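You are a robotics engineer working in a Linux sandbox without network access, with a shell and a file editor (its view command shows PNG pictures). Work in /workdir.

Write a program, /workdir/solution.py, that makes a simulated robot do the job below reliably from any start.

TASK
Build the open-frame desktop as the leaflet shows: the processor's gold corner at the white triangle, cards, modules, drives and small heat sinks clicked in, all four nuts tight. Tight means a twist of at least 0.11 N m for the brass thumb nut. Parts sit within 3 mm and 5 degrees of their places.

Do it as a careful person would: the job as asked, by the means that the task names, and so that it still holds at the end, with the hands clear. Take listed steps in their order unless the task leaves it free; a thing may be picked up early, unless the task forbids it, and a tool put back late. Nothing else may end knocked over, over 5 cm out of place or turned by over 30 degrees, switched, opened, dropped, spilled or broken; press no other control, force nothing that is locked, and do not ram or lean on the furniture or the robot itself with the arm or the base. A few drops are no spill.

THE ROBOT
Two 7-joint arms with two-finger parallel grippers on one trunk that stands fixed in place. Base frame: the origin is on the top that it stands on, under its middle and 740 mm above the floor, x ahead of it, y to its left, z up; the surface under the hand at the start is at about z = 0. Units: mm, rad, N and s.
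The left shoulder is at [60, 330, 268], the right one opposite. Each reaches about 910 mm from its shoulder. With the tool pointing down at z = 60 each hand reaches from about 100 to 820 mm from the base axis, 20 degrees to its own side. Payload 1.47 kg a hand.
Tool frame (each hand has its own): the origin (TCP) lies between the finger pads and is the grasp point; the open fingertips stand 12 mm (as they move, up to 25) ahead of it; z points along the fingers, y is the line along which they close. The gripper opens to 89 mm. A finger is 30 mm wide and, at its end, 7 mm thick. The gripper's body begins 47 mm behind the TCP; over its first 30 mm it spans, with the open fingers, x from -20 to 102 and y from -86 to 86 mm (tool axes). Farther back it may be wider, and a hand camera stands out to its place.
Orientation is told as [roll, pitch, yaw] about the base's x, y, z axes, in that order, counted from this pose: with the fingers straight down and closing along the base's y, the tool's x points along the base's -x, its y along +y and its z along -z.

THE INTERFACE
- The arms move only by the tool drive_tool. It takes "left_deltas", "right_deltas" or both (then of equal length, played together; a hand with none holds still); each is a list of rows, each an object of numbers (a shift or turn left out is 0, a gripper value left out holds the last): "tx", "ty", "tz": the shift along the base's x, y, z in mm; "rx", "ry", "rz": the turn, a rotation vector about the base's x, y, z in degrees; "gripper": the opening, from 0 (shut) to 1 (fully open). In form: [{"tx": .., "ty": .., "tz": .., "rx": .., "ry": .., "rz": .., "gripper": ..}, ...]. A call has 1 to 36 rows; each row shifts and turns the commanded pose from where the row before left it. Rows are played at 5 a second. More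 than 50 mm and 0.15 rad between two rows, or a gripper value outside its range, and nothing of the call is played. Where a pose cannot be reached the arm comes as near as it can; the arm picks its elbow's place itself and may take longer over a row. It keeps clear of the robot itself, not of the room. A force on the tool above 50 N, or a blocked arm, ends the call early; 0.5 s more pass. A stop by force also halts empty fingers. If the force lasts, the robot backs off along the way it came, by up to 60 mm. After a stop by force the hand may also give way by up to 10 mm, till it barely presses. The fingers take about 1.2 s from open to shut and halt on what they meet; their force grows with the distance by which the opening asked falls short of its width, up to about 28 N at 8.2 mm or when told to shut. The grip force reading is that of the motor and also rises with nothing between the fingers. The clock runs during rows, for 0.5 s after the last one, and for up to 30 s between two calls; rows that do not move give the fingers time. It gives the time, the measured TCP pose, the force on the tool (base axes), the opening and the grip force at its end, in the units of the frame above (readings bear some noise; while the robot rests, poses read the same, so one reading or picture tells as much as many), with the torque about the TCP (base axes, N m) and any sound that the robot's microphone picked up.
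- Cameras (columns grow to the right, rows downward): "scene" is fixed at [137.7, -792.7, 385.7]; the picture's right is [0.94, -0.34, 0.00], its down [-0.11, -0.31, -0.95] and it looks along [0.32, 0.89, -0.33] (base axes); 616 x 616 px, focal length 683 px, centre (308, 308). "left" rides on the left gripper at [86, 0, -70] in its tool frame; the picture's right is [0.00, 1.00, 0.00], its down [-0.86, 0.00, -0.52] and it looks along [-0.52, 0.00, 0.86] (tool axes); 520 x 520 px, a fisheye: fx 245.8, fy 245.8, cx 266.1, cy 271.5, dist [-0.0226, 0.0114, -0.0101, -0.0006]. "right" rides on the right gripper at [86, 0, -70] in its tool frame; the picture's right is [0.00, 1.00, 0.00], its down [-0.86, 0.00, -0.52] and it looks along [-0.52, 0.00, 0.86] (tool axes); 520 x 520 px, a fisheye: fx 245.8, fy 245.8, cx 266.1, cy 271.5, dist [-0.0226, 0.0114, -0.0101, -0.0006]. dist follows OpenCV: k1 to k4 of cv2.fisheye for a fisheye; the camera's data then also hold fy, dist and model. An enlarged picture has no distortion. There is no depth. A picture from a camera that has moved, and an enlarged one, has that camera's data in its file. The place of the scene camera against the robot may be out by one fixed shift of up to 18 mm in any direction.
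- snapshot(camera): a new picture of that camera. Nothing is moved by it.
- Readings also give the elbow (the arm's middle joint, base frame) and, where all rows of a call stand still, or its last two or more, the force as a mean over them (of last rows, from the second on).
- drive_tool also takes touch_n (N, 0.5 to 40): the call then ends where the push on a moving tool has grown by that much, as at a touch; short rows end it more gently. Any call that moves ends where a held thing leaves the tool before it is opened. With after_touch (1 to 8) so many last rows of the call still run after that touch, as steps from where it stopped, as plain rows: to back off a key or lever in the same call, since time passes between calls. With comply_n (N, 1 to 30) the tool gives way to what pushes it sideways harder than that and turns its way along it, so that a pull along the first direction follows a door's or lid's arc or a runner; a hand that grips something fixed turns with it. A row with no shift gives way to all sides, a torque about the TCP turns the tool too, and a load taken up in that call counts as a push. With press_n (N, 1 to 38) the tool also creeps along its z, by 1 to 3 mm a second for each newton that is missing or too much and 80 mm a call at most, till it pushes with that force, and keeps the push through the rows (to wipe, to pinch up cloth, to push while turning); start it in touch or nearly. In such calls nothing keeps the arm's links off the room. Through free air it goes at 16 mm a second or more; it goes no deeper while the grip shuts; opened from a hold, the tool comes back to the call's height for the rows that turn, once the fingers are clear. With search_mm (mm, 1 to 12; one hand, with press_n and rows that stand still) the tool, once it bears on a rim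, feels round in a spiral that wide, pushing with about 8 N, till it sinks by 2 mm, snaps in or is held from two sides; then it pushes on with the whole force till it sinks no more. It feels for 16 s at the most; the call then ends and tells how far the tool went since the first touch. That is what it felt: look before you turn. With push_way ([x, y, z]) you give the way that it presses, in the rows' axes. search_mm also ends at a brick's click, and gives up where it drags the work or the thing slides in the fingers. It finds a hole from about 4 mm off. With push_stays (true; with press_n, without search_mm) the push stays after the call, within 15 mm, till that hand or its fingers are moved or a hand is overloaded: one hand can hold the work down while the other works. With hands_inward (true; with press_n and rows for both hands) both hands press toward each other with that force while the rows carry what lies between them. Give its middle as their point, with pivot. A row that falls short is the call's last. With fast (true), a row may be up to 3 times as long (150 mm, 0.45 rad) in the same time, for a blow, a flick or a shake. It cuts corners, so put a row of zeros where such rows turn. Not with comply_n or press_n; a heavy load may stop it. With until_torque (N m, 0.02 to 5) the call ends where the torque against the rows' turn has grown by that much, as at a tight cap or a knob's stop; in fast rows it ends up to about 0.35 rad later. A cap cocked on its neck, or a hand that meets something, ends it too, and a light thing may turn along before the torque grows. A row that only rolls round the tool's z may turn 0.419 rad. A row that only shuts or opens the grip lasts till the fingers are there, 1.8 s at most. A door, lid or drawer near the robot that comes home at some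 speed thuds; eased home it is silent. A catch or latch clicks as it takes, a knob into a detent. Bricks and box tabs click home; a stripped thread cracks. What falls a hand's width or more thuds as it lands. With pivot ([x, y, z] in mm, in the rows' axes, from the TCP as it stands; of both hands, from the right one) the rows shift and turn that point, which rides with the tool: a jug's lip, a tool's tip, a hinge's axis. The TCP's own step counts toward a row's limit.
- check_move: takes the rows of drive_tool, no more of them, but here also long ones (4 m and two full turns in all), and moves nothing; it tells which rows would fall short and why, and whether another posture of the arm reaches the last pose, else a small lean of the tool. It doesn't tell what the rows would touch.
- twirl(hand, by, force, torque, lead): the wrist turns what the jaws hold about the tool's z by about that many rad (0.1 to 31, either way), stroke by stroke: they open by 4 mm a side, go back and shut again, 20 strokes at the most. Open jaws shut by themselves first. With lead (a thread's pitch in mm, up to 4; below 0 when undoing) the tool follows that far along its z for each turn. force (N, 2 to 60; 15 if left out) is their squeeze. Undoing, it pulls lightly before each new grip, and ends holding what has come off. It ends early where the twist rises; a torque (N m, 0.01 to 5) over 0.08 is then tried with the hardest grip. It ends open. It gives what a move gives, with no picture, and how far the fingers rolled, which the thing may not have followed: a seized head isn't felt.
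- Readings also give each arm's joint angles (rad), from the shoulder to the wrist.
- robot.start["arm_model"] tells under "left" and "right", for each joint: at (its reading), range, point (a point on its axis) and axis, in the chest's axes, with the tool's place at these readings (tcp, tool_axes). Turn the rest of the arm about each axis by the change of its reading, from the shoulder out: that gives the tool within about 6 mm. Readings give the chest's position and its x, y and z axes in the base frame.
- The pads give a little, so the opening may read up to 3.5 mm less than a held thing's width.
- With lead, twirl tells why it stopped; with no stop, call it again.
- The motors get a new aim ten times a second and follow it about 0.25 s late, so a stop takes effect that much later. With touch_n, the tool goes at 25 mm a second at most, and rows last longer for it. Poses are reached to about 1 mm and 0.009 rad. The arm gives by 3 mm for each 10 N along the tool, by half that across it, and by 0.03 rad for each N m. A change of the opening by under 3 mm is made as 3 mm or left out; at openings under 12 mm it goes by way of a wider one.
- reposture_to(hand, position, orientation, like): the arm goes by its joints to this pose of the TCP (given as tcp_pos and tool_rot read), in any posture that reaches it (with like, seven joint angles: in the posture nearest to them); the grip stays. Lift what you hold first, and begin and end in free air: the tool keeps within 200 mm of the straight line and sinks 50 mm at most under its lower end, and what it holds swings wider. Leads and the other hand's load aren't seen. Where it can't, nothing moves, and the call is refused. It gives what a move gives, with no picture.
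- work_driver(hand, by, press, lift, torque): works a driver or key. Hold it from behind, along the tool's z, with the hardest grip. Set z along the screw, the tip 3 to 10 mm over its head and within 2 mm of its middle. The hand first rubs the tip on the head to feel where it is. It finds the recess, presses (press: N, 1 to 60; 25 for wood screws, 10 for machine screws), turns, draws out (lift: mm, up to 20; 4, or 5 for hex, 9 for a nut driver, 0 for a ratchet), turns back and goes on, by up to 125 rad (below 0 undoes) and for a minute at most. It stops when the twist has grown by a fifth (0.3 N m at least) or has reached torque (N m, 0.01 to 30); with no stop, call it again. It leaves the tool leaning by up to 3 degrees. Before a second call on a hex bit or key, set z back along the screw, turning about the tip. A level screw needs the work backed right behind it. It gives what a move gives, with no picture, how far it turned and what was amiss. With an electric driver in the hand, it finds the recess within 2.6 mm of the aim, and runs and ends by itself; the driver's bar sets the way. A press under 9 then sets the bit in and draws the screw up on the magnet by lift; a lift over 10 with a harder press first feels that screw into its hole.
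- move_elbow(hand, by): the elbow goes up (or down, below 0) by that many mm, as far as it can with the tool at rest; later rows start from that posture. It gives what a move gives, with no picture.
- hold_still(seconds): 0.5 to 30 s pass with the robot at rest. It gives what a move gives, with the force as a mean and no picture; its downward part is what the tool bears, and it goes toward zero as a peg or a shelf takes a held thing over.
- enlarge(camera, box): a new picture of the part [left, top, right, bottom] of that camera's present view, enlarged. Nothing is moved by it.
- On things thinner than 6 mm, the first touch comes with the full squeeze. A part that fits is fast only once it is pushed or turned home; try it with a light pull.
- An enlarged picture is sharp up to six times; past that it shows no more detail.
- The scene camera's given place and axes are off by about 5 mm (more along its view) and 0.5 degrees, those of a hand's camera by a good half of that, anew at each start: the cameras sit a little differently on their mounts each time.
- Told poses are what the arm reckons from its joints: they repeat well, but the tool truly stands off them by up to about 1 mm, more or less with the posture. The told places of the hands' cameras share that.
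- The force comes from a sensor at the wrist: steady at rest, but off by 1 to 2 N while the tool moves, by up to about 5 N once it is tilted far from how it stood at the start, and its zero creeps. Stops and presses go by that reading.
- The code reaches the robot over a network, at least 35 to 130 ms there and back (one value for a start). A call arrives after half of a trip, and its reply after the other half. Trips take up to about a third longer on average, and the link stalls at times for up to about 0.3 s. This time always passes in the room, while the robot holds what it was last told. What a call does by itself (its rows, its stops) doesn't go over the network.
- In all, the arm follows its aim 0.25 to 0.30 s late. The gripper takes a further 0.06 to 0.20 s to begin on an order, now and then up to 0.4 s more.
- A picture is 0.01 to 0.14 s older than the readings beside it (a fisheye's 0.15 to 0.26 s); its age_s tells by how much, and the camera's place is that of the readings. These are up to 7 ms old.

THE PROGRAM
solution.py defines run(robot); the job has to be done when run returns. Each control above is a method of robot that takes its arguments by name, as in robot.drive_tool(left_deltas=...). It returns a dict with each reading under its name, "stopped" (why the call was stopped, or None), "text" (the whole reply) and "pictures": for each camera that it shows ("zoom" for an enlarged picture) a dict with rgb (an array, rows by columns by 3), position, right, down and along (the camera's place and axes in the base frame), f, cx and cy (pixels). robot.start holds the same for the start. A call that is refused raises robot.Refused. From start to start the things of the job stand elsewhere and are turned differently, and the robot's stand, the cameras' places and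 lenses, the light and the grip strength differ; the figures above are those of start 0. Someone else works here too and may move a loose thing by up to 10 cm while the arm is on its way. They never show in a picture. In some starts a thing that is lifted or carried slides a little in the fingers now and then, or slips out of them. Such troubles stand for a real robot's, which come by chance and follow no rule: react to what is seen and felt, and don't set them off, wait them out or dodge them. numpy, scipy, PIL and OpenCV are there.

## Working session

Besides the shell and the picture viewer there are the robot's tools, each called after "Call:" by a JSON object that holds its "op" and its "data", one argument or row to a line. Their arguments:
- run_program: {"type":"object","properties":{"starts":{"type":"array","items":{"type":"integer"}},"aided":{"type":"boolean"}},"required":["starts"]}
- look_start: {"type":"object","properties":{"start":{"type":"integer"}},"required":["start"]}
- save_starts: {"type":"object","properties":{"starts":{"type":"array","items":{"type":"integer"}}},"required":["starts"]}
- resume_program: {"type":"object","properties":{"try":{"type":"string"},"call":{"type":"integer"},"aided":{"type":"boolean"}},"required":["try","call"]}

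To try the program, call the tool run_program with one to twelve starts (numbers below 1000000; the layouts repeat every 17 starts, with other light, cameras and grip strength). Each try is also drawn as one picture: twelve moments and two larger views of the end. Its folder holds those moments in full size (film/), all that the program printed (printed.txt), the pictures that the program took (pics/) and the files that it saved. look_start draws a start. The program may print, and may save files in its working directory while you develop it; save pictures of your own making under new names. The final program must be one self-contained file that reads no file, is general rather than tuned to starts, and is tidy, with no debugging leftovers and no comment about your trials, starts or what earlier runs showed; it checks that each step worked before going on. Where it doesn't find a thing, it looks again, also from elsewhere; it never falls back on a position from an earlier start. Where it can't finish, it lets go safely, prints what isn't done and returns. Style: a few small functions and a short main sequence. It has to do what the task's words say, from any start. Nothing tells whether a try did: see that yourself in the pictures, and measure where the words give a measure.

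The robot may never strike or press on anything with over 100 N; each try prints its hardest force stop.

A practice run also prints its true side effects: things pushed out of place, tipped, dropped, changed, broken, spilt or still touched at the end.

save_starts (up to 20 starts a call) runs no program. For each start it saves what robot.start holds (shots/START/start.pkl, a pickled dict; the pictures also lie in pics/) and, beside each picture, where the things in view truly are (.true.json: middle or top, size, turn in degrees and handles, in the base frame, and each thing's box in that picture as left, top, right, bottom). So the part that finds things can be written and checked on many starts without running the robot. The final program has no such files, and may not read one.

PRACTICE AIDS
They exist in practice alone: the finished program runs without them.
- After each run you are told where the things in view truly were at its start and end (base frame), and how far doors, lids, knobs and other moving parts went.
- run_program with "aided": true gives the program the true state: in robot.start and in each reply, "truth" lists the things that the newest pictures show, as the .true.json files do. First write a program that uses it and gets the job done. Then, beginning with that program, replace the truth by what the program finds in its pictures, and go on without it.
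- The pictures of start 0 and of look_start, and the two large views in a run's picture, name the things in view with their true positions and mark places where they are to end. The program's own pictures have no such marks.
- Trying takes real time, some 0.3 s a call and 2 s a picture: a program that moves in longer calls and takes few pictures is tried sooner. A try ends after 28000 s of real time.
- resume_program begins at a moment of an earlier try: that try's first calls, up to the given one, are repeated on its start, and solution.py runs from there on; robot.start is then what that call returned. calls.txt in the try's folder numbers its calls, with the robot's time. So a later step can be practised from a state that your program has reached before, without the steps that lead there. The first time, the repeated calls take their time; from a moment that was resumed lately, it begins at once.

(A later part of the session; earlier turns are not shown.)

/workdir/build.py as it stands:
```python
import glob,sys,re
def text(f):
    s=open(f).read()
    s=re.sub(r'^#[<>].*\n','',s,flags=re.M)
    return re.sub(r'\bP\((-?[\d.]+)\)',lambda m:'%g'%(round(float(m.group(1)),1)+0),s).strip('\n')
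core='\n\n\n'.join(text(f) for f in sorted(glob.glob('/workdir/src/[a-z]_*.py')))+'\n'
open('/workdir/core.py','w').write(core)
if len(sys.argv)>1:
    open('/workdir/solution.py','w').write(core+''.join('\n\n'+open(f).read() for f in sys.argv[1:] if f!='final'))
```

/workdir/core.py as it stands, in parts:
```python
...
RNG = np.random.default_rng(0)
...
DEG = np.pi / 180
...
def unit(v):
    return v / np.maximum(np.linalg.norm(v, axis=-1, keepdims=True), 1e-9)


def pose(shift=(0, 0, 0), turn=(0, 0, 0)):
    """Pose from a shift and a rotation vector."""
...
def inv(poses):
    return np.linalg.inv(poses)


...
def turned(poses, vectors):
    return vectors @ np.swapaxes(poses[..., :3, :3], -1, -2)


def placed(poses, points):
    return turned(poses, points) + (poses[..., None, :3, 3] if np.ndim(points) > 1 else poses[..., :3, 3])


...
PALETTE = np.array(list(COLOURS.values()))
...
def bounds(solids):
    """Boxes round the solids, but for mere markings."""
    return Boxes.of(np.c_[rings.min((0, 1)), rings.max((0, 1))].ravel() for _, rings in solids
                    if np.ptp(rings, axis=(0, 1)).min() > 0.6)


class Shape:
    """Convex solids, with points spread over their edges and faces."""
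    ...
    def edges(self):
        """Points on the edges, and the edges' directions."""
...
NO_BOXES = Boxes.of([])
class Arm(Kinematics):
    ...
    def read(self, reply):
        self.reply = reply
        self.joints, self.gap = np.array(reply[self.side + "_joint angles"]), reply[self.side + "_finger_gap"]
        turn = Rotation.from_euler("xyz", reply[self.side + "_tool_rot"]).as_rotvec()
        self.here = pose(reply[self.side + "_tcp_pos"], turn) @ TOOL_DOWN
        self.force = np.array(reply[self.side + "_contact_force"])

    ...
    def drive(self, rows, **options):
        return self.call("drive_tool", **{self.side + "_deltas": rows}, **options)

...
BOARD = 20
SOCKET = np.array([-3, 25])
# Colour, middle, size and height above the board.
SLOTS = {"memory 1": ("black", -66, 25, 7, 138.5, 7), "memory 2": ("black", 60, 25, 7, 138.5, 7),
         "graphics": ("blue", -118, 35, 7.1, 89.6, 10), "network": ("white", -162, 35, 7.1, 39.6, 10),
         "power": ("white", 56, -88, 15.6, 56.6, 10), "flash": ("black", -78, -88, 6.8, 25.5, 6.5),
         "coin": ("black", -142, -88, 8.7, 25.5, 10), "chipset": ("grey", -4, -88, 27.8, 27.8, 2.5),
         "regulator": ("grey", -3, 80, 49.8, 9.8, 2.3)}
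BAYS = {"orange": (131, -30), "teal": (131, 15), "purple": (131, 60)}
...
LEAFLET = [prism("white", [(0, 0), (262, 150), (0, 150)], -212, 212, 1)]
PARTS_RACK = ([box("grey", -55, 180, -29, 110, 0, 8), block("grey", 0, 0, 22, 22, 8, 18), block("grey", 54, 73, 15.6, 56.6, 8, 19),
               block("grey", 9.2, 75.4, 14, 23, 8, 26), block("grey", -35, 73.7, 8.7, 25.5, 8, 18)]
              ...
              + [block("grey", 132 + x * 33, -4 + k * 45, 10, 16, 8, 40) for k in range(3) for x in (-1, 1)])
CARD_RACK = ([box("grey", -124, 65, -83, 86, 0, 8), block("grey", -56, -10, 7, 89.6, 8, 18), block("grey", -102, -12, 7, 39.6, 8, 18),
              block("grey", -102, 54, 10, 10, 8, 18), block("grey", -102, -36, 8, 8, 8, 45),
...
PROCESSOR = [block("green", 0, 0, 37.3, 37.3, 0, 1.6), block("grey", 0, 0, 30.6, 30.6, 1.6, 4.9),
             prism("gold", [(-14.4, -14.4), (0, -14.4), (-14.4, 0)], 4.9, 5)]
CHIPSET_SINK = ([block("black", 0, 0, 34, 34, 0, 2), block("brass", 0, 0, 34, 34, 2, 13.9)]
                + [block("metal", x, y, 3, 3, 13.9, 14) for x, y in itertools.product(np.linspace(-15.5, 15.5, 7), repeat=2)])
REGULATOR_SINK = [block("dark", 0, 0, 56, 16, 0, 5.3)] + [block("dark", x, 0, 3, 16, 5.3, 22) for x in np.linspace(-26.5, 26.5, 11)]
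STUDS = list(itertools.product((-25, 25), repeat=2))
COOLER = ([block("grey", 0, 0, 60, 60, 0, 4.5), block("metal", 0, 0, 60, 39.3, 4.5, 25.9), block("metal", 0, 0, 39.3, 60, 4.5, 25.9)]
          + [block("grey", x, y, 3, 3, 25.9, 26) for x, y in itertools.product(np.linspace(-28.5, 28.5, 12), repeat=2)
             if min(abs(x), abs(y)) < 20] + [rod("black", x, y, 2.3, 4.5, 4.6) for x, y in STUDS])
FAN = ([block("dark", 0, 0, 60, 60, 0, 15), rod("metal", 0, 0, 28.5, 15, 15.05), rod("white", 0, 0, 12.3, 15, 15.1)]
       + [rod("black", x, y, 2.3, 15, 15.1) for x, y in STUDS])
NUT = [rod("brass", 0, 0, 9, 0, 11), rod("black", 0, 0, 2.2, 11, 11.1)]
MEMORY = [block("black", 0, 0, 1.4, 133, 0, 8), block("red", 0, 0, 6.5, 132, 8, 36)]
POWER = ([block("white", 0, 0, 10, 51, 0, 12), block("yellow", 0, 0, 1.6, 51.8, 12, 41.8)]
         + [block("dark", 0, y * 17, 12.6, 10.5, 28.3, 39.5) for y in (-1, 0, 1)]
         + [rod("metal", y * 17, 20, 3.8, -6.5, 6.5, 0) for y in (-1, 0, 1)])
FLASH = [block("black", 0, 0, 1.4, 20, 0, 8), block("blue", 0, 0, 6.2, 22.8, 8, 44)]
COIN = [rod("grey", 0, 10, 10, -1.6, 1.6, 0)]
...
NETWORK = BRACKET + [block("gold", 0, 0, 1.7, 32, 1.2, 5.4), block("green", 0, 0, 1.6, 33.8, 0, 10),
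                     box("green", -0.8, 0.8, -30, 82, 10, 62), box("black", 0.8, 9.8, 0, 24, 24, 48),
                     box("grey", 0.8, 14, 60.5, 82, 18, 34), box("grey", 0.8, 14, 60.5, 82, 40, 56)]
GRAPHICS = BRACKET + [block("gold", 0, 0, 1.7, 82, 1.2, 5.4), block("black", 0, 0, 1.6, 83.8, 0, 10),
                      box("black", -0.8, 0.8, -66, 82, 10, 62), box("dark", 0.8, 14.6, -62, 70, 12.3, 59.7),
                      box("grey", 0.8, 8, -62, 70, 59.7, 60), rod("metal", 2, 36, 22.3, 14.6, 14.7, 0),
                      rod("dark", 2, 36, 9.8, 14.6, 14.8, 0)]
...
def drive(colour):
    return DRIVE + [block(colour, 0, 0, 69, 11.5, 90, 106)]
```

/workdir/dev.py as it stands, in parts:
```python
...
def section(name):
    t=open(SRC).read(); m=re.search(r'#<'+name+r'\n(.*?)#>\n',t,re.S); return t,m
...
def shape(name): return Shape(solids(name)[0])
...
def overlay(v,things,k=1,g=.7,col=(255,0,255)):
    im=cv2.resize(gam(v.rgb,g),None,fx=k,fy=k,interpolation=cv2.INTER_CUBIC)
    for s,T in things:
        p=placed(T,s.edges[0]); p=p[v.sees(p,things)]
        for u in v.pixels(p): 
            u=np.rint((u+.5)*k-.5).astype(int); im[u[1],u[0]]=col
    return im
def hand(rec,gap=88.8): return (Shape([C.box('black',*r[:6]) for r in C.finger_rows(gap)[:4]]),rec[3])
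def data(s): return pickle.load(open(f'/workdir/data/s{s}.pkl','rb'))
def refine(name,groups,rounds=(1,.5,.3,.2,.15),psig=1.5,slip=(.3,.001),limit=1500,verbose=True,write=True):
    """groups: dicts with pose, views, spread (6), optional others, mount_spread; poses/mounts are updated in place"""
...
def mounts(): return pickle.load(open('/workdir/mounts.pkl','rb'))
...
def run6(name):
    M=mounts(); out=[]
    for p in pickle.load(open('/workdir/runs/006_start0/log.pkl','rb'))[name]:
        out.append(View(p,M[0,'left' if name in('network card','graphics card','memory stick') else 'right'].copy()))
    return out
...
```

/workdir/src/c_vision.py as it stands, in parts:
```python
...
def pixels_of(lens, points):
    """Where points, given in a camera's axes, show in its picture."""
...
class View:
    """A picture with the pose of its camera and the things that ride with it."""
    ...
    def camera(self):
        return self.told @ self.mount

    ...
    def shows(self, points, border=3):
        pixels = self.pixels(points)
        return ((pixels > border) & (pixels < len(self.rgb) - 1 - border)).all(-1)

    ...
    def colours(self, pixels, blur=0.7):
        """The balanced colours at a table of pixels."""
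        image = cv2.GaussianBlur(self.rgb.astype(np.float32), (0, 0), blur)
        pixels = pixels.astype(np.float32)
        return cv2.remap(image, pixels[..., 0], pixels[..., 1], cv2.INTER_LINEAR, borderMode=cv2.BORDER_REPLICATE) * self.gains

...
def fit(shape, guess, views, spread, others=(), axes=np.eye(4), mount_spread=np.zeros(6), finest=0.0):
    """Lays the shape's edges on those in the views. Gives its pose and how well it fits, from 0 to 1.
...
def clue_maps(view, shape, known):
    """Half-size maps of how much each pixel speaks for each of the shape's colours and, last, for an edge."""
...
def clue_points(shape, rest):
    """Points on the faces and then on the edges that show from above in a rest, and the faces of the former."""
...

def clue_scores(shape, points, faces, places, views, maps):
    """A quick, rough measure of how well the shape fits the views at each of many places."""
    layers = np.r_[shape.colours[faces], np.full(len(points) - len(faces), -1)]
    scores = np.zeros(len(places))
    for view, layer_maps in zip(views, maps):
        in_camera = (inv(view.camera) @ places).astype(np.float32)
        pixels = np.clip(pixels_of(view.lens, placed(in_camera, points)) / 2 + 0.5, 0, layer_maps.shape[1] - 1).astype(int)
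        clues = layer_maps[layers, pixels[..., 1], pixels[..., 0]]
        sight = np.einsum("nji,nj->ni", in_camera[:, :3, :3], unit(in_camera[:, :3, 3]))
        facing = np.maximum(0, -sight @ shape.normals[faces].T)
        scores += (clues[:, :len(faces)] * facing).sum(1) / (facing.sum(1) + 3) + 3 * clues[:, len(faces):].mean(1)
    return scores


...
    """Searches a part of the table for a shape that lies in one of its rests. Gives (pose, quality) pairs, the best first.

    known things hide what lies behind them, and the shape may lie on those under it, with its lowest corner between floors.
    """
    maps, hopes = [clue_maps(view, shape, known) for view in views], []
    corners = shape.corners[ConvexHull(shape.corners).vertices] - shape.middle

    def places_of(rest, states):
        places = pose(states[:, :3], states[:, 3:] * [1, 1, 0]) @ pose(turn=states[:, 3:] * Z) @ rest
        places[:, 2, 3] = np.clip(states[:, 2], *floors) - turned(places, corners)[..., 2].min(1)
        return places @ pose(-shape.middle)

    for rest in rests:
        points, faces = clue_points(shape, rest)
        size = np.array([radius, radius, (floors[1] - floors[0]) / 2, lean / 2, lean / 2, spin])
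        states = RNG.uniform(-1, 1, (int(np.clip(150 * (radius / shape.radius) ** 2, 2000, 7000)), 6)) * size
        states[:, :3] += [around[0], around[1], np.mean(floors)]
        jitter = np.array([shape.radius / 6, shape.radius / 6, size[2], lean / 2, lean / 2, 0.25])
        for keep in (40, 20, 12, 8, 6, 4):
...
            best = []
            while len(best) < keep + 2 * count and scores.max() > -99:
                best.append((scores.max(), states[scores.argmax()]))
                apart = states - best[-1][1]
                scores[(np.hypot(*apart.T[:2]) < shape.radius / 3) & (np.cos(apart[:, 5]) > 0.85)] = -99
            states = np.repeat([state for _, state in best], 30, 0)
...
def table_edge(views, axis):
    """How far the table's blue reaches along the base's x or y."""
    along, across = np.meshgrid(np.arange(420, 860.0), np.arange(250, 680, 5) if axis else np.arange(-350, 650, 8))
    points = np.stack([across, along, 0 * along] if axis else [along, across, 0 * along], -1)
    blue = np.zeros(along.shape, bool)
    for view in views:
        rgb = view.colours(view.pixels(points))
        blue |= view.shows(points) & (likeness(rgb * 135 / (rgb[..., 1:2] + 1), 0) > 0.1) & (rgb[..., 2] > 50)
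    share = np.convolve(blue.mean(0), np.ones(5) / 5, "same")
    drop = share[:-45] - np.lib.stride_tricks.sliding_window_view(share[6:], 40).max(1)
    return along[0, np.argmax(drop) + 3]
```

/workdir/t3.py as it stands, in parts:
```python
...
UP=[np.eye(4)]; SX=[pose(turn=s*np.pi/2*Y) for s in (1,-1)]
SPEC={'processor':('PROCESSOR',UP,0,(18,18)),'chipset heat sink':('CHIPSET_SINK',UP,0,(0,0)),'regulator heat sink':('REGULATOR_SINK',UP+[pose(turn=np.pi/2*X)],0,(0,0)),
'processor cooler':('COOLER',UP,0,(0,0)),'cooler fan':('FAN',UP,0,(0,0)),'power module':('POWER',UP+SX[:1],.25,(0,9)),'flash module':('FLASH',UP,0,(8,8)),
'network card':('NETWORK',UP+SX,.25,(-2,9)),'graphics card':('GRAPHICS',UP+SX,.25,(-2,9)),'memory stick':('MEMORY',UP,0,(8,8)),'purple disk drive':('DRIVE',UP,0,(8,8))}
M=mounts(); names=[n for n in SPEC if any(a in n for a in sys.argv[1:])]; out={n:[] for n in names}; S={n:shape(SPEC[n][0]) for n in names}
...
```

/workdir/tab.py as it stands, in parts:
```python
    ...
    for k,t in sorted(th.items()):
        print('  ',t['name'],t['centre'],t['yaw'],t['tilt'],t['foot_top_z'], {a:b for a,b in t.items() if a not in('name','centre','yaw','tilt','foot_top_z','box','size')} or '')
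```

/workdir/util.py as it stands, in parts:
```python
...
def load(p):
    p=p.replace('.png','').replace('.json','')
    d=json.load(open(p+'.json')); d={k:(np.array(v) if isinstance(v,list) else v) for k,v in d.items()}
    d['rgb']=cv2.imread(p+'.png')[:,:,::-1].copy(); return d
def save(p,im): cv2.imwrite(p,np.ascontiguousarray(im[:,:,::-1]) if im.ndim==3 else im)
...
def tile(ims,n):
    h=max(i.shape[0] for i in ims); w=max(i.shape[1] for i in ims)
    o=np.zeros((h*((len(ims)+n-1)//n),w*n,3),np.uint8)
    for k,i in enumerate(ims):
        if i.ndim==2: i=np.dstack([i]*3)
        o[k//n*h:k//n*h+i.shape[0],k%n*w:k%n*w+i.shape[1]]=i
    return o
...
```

```bash
cd /workdir; export OMP_NUM_THREADS=1 OPENBLAS_NUM_THREADS=1; python3 - <<'E'
s=open('src/c_vision.py').read()
a=s.index('def clue_scores')
s=s[:a]+'''def clue_scores(shape, points, faces, places, views, maps):
    """A quick, rough measure of how well the shape fits the views at each of many places."""
    layers = np.r_[shape.colours[faces], np.full(len(points) - len(faces), -1)]
    scores, counts = np.zeros(len(places)), np.zeros(len(places))
    for view, layer_maps in zip(views, maps):
        shown = view.shows(placed(places, shape.middle), 20)
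        in_camera = (inv(view.camera) @ places[shown]).astype(np.float32)
        pixels = np.clip(pixels_of(view.lens, placed(in_camera, points)) / 2 + 0.5, 0, layer_maps.shape[1] - 1).astype(int)
        clues = layer_maps[layers, pixels[..., 1], pixels[..., 0]]
        sight = np.einsum("nji,nj->ni", in_camera[:, :3, :3], unit(in_camera[:, :3, 3]))
        facing = np.maximum(0, -sight @ shape.normals[faces].T)
        scores[shown] += (clues[:, :len(faces)] * facing).sum(1) / (facing.sum(1) + 3) + 3 * clues[:, len(faces):].mean(1)
        counts += shown
    return scores / (counts + 0.1)


def likely_spots(shape, faces, views, maps, height, around, radius):
    """Many spots near around, most of them where the views show the shape's colours and edges."""
    shares = np.r_[np.bincount(shape.colours[faces], minlength=len(PALETTE)) / len(faces), 2]
    spots = np.c_[RNG.uniform(-radius, radius, (30000, 2)) + around[:2], np.full(30000, height)]
    odds = np.full(len(spots), 1e-6)
    for view, layer_maps in zip(views, maps):
        size = 1 + shape.radius * view.lens["f"] / view.camera[2, 3] / 6
        likely = cv2.GaussianBlur(np.maximum(np.tensordot(shares, np.maximum(layer_maps, -0.3), 1), 0), (0, 0), size)
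        shown = view.shows(spots)
        columns, rows = (view.pixels(spots[shown]) / 2).astype(int).T
        odds[shown] = np.maximum(odds[shown], likely[rows, columns] ** 2)
    return spots[RNG.choice(len(spots), 2500, p=odds / odds.sum()), :2]


def hunt(shape, rests, views, around, radius, known=(), under=(), lean=0.0, floors=(0, 0), count=1, spin=np.pi):
    """Searches the table near around for a shape that lies in one of its rests. Gives (pose, quality) pairs, the best first.

    known things hide what lies behind them, and the shape may lie on those under it, with its lowest corner between floors.
    """
    maps, hopes = [clue_maps(view, shape, known) for view in views], []
    corners = shape.corners[ConvexHull(shape.corners).vertices] - shape.middle

    def places_of(rest, states):
        places = pose(states[:, :3], states[:, 3:] * [1, 1, 0]) @ pose(turn=states[:, 3:] * Z) @ rest
        places[:, 2, 3] = np.clip(states[:, 2], *floors) - turned(places, corners)[..., 2].min(1)
        return places @ pose(-shape.middle)

    for rest in rests:
        points, faces = clue_points(shape, rest)
        spots = likely_spots(shape, faces, views, maps, np.mean(floors) + np.ptp(turned(rest, corners)[:, 2]) / 2, around, radius)
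        states = np.c_[spots, RNG.uniform((floors[0], -lean / 2, -lean / 2, -spin), (floors[1], lean / 2, lean / 2, spin), (len(spots), 4))]
        jitter = np.array([shape.radius / 6, shape.radius / 6, np.ptp(floors) / 2, lean / 2, lean / 2, spin / 12])
        for keep in (40, 20, 12, 8, 6, 4):
            scores = clue_scores(shape, points, faces, places_of(rest, states), views, maps)
            best = []
            while len(best) < keep + 2 * count and scores.max() > -99:
                best.append((scores.max(), states[scores.argmax()]))
                apart = states - best[-1][1]
                scores[(np.hypot(*apart.T[:2]) < shape.radius / 3) & ((np.cos(apart[:, 5]) > 0.85) | (count > 1))] = -99
            states = np.repeat([state for _, state in best], 30, 0)
            states += jitter * RNG.normal(size=states.shape) * (np.arange(len(states)) % 30 > 0)[:, None]
            jitter *= 0.65
        hopes += [(score, places_of(rest, state[None])[0]) for score, state in best]
    hopes.sort(key=lambda hope: -hope[0])
    spread = np.array([2.5, 2.5, 0.3 + np.ptp(floors) / 4, 0.003 + lean / 3, 0.003 + lean / 3, 0.06])
    fits = [fit(shape, place, showing(views, placed(place, shape.middle)), spread, list(known) + list(under), finest=0.35)
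            for score, place in hopes[:4 + 2 * count] if score > 0.5 * hopes[0][0]]
    return sorted(fits, key=lambda found: -found[1]) or [(hopes[0][1], 0.0)]


def showing(views, point):
    """The few views that show a point best."""
    ranked = sorted(views, key=lambda view: np.abs(view.pixels(point) - len(view.rgb) / 2).max())
    return ranked[:1] + [view for view in ranked[1:3] if view.shows(point, 20)]


def table_edge(views, axis, start):
    """How far beyond start the table's blue reaches along the base's x or y."""
    along, across = np.meshgrid(np.arange(start, 860.0), np.arange(250, 680, 5) if axis else np.arange(-350, 650, 8))
'''+s[s.index('    points = np.stack([across, along, 0 * along]'):]
open('src/c_vision.py','w').write(s)
E
cat > src/g_parts.py <<'E'
class Thing:
    """Something on the table. It may rest on, or be held by, a base that it moves with."""

    def __init__(self, name, solids, body=NO_BOXES):
        self.name, self.shape, self.body = name, Shape(solids), bounds(solids) + body
        self.base = self.local = None

    def put(self, place, base=None):
        self.base, self.local = base, place if base is None else inv(base.place) @ place

    @property
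    def place(self):
        return self.local if self.base is None else self.base.place @ self.local

    @property
    def middle(self):
        return placed(self.place, self.shape.middle)

    def outline(self, margin=0.0):
        """The corners of a box round the thing."""
        return placed(self.place, np.array(list(itertools.product(*zip(self.shape.low - margin, self.shape.high + margin)))))


UPRIGHT = [np.eye(4)]
ON_EITHER_FACE = [pose(turn=side * np.pi / 2 * Y) for side in (1, -1)]
ON_ITS_SIDE = [pose(turn=np.pi / 2 * X)]


class Part(Thing):
    """A thing to be built in.

    seat is its place on the frame, where it fits in so many turns about the upright; home is its rack and its place there.
    pinches are boxes whose opposite faces the fingers may grip: the axis across them, then x0, x1, y0, y1, z0, z1.
    """

    def __init__(self, name, solids, seat, turns, pinches, lying=(), home=None):
        super().__init__(name, solids)
        self.seats = pose(seat) @ pose(turn=np.arange(turns)[:, None] * 2 * np.pi / turns * Z)
        self.pinches, self.lying, self.home = pinches, list(lying), home
        self.grips = None


def slot(name, height=BOARD):
    return (*SLOTS[name][1:3], height)


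def across_both(half, z0, z1):
    return [(axis, -half, half, -half, half, z0, z1) for axis in (0, 1)]


def leaflet_steps(parts_rack, card_rack):
    """The parts, step by step as the leaflet has them."""
    return [
        [Part("processor", PROCESSOR, (*SOCKET, BOARD + 4), 1, across_both(15.5, 1.6, 5), home=(parts_rack, (0, 0, 18)))],
        [Part("chipset heat sink", CHIPSET_SINK, slot("chipset", BOARD + 2.5), 4, across_both(17, 0, 14)),
         Part("regulator heat sink", REGULATOR_SINK, slot("regulator", BOARD + 2.3), 2,
              [(axis, -28, 28, -8, 8, 0, 22) for axis in (0, 1)], ON_ITS_SIDE)],
        [Part("processor cooler", COOLER, (*SOCKET, BOARD + 9), 4, across_both(30, 0, 26))],
        [Part("cooler fan", FAN, (*SOCKET, BOARD + 35), 4, across_both(30, 0, 15))],
        [Part("thumb nut", NUT, (*(SOCKET + stud), BOARD + 50), 12, across_both(9, 0, 11)) for stud in STUDS],
        [Part("memory stick", MEMORY, slot(name), 2, [(0, -3.5, 3.5, -66, 66, 8, 36)], ON_EITHER_FACE[:1], (card_rack, (x, 0, 8)))
         for name, x in (("memory 2", 44), ("memory 1", 0))],
        [Part("power module", POWER, slot("power"), 2, [(0, -6.5, 6.5, -22, 22, 16, 39.5), (1, -0.8, 0.8, -26, 26, 12, 42),
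                                                        (1, -5, 5, -25.5, 25.5, 0, 12), (2, -5, 5, -26, 26, 0, 42)],
              ON_EITHER_FACE[:1], (parts_rack, (54, 73, 8))),
         Part("flash module", FLASH, slot("flash"), 2, [(axis, -3.5, 3.5, -11.5, 11.5, 8, 44) for axis in (0, 1)],
              ON_EITHER_FACE[:1], (parts_rack, (9, 75, 8))),
         Part("coin cell", COIN, slot("coin"), 2, [(axis, -1.6, 1.6, -10, 10, 0, 20) for axis in (0, 1)],
              ON_EITHER_FACE[:1], (parts_rack, (-35, 74, 8)))],
        [Part("network card", NETWORK, slot("network"), 1,
              [(0, -0.8, 0.8, -30, 60, 10, 62), (0, -0.8, 9.8, 0, 24, 24, 48), (1, 0.8, 9.8, 0, 24, 24, 48), (2, 0.8, 9.8, 0, 24, 24, 48),
               (2, -0.8, 0.8, 20, 80, 10, 62), (2, -0.8, 0.8, -15, 15, 0, 62), (1, -0.8, 0.8, -17, 17, 0, 10), (2, 0.8, 14, 60.5, 82, 18, 56)],
              ON_EITHER_FACE, (card_rack, (-102, -12, 8))),
         Part("graphics card", GRAPHICS, slot("graphics"), 1,
              [(0, -0.8, 14.6, -62, 70, 12, 60), (2, -0.8, 0.8, -40, 40, 0, 62), (2, 0.8, 14.6, -62, 70, 12.3, 60), (2, -0.8, 0.8, 44, 80, 10, 62)],
              ON_EITHER_FACE, (card_rack, (-56, -10, 8)))],
        [Part(colour + " disk drive", drive(colour), (*BAYS[colour], 12), 2, [(1, -35, 35, -6, 6, 60, 106), (0, -35, 35, -5, 5, 20, 106)],
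              ON_ITS_SIDE, (parts_rack, (132, y, 8))) for colour, y in (("orange", 41), ("teal", 86), ("purple", -4))]]
E
python3 build.py; cat > t.py <<'E'
# rack refinement
from dev import *
M=mounts(); PR,CR=C.Thing('a',C.PARTS_RACK),C.Thing('b',C.CARD_RACK); parts=sum(C.leaflet_steps(PR,CR),[]); byname={p.name:p for p in parts}
GP=[];GC=[]
NET={g['s']:g for g in pickle.load(open('G_NETWORK.pkl','rb'))}; GR={g['s']:g for g in pickle.load(open('G_GRAPHICS.pkl','rb'))}
rel={}
for s in range(17):
    D=data(s); tr={}
    for k,t in D['truth'].items(): tr.setdefault(t['name'],[]).append(t)
    TT=lambda t: pose([*t['centre'][:2],t['foot_top_z'][0]],t['yaw']*DEG*Z)
    A=TT(tr['processor'][0]); A[2,3]=0; B=min((TT(t) for t in tr['memory stick']),key=lambda T:-T[1,3]); B[2,3]=0
    oa=[];ob=[]
    for n,ts in tr.items():
        for t in ts[:2 if n=='memory stick' else 1]:
            if n in byname and byname[n].home and t['tilt']<7:
                p=byname[n]; T=TT(t)@pose(-(p.shape.middle-(5*Y if 'card' in n else 0))*[1,1,0]); R=A if p.home[0] is PR else B
                (oa if p.home[0] is PR else ob).append((p.shape,T)); rel.setdefault(n,[]).append((inv(R)@T)[:3,3])
    for g in (NET[s],GR[s]):
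        if g['t']['tilt']>7: ob.append((byname[g['t']['name']].shape,g['pose']))
    def VV(names): return [View(r[1],M[s,r[0]].copy(),riders=[hand(r)]) for k,rs in D['close'].items() if k[0] in names for r in rs]
    sp=np.array([.7,.7,.2,.002,.002,.01])
    GP.append(dict(pose=A,views=VV(['power module','flash module','coin cell','purple disk drive'])+[View(D['survey'][-4][1],M[s,'right'].copy())],spread=sp,others=oa))
    GC.append(dict(pose=B,views=VV(['network card','graphics card','memory stick']),spread=sp,others=ob))
for n,v in rel.items(): print(n,np.median(v,0).round(1),np.std(v,0).round(1))
ims=[]
for name,G in (('PARTS_RACK',GP),('CARD_RACK',GC)):
    refine(name,G[:12],rounds=(.8,.6,.5,.4,.3),psig=2,limit=500,verbose=False); print(section(name)[1].group(1).replace('P(','(')); S=shape(name)
    for g,i in ((G[1],1),(G[4],-1),(G[7],2)): ims.append(overlay(g['views'][i],[(S,g['pose'])]))
save('v/a.png',tile(ims,3))
E
time python3 t.py
```

```text
processor [ 0.  0. 18.] [0. 0. 0.]
graphics card [-54.2 -10.1   8. ] [0.4 0.4 0. ]
memory stick [21.5  0.   8. ] [22.   0.2  0. ]
teal disk drive [131.9  85.    8. ] [0.4 0.7 0. ]
orange disk drive [132.   40.1   8. ] [0.4 0.8 0. ]
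purple disk drive [132.  -5.   8.] [0.3 0.8 0. ]
flash module [10. 75.  8.] [0.5 0.4 0. ]
coin cell [-35.   73.9   7. ] [0.3 0.3 0. ]
power module [55.1 70.1  8. ] [0.4 0.6 0. ]
network card [-101.2  -11.2    8. ] [0.3 0.4 0. ]
PARTS_RACK = ([box("grey", (-58.05), (179.05), (-29.32), (108.77), 0, 8), block("grey", 0, 0, 22, 22, 8, 18), block("grey", (55.37), (70.92), (9.55), (54.17), 8, (17.01)),
               block("grey", (10.55), (74.78), (12.99), (22.38), 8, (27.45)), block("grey", (-34.31), (75.77), (4.5), (24.46), 8, (18.03))]
              + [block("grey", (131.77), (-3.91) + k * 45, (76.92), (12.9), 8, (28.82)) for k in range(3)]
              + [block("grey", (130.8) + x * (33.09), (-4.02) + k * 45, (8.26), (13.13), 8, (30.67)) for k in range(3) for x in (-1, 1)])

CARD_RACK = ([box("grey", (-119.39), (68.06), (-83.54), (83.54), 0, 8), block("grey", (-54.87), (-9.91), (5.11), (90.35), 8, (17.08)), block("grey", (-101.47), (-11.93), (4.96), (40.71), 8, (17.29)),
              block("grey", (-100.02), (53.48), (13.7), (11.66), 8, (19.27)), block("grey", (-101.45), (-37.82), (4.93), (7.82), 8, (45.51)),
              block("grey", (-57.32), (-63.45), (-0.04), (0.21), 8, (45.73)), block("grey", (-36.19), (-63.62), (0.02), (0.14), 8, (45))]
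             + [block("grey", x, 0, (2.41), (138.67), 8, (12.46)) for x in (0, 44)]
             + [block("grey", x, y * (61.88), (13.02), (7.71), 8, (35.38)) for x in (0, 44) for y in (-1, 1)])

real	0m21.121s
user	0m19.649s
sys	0m0.957s
```

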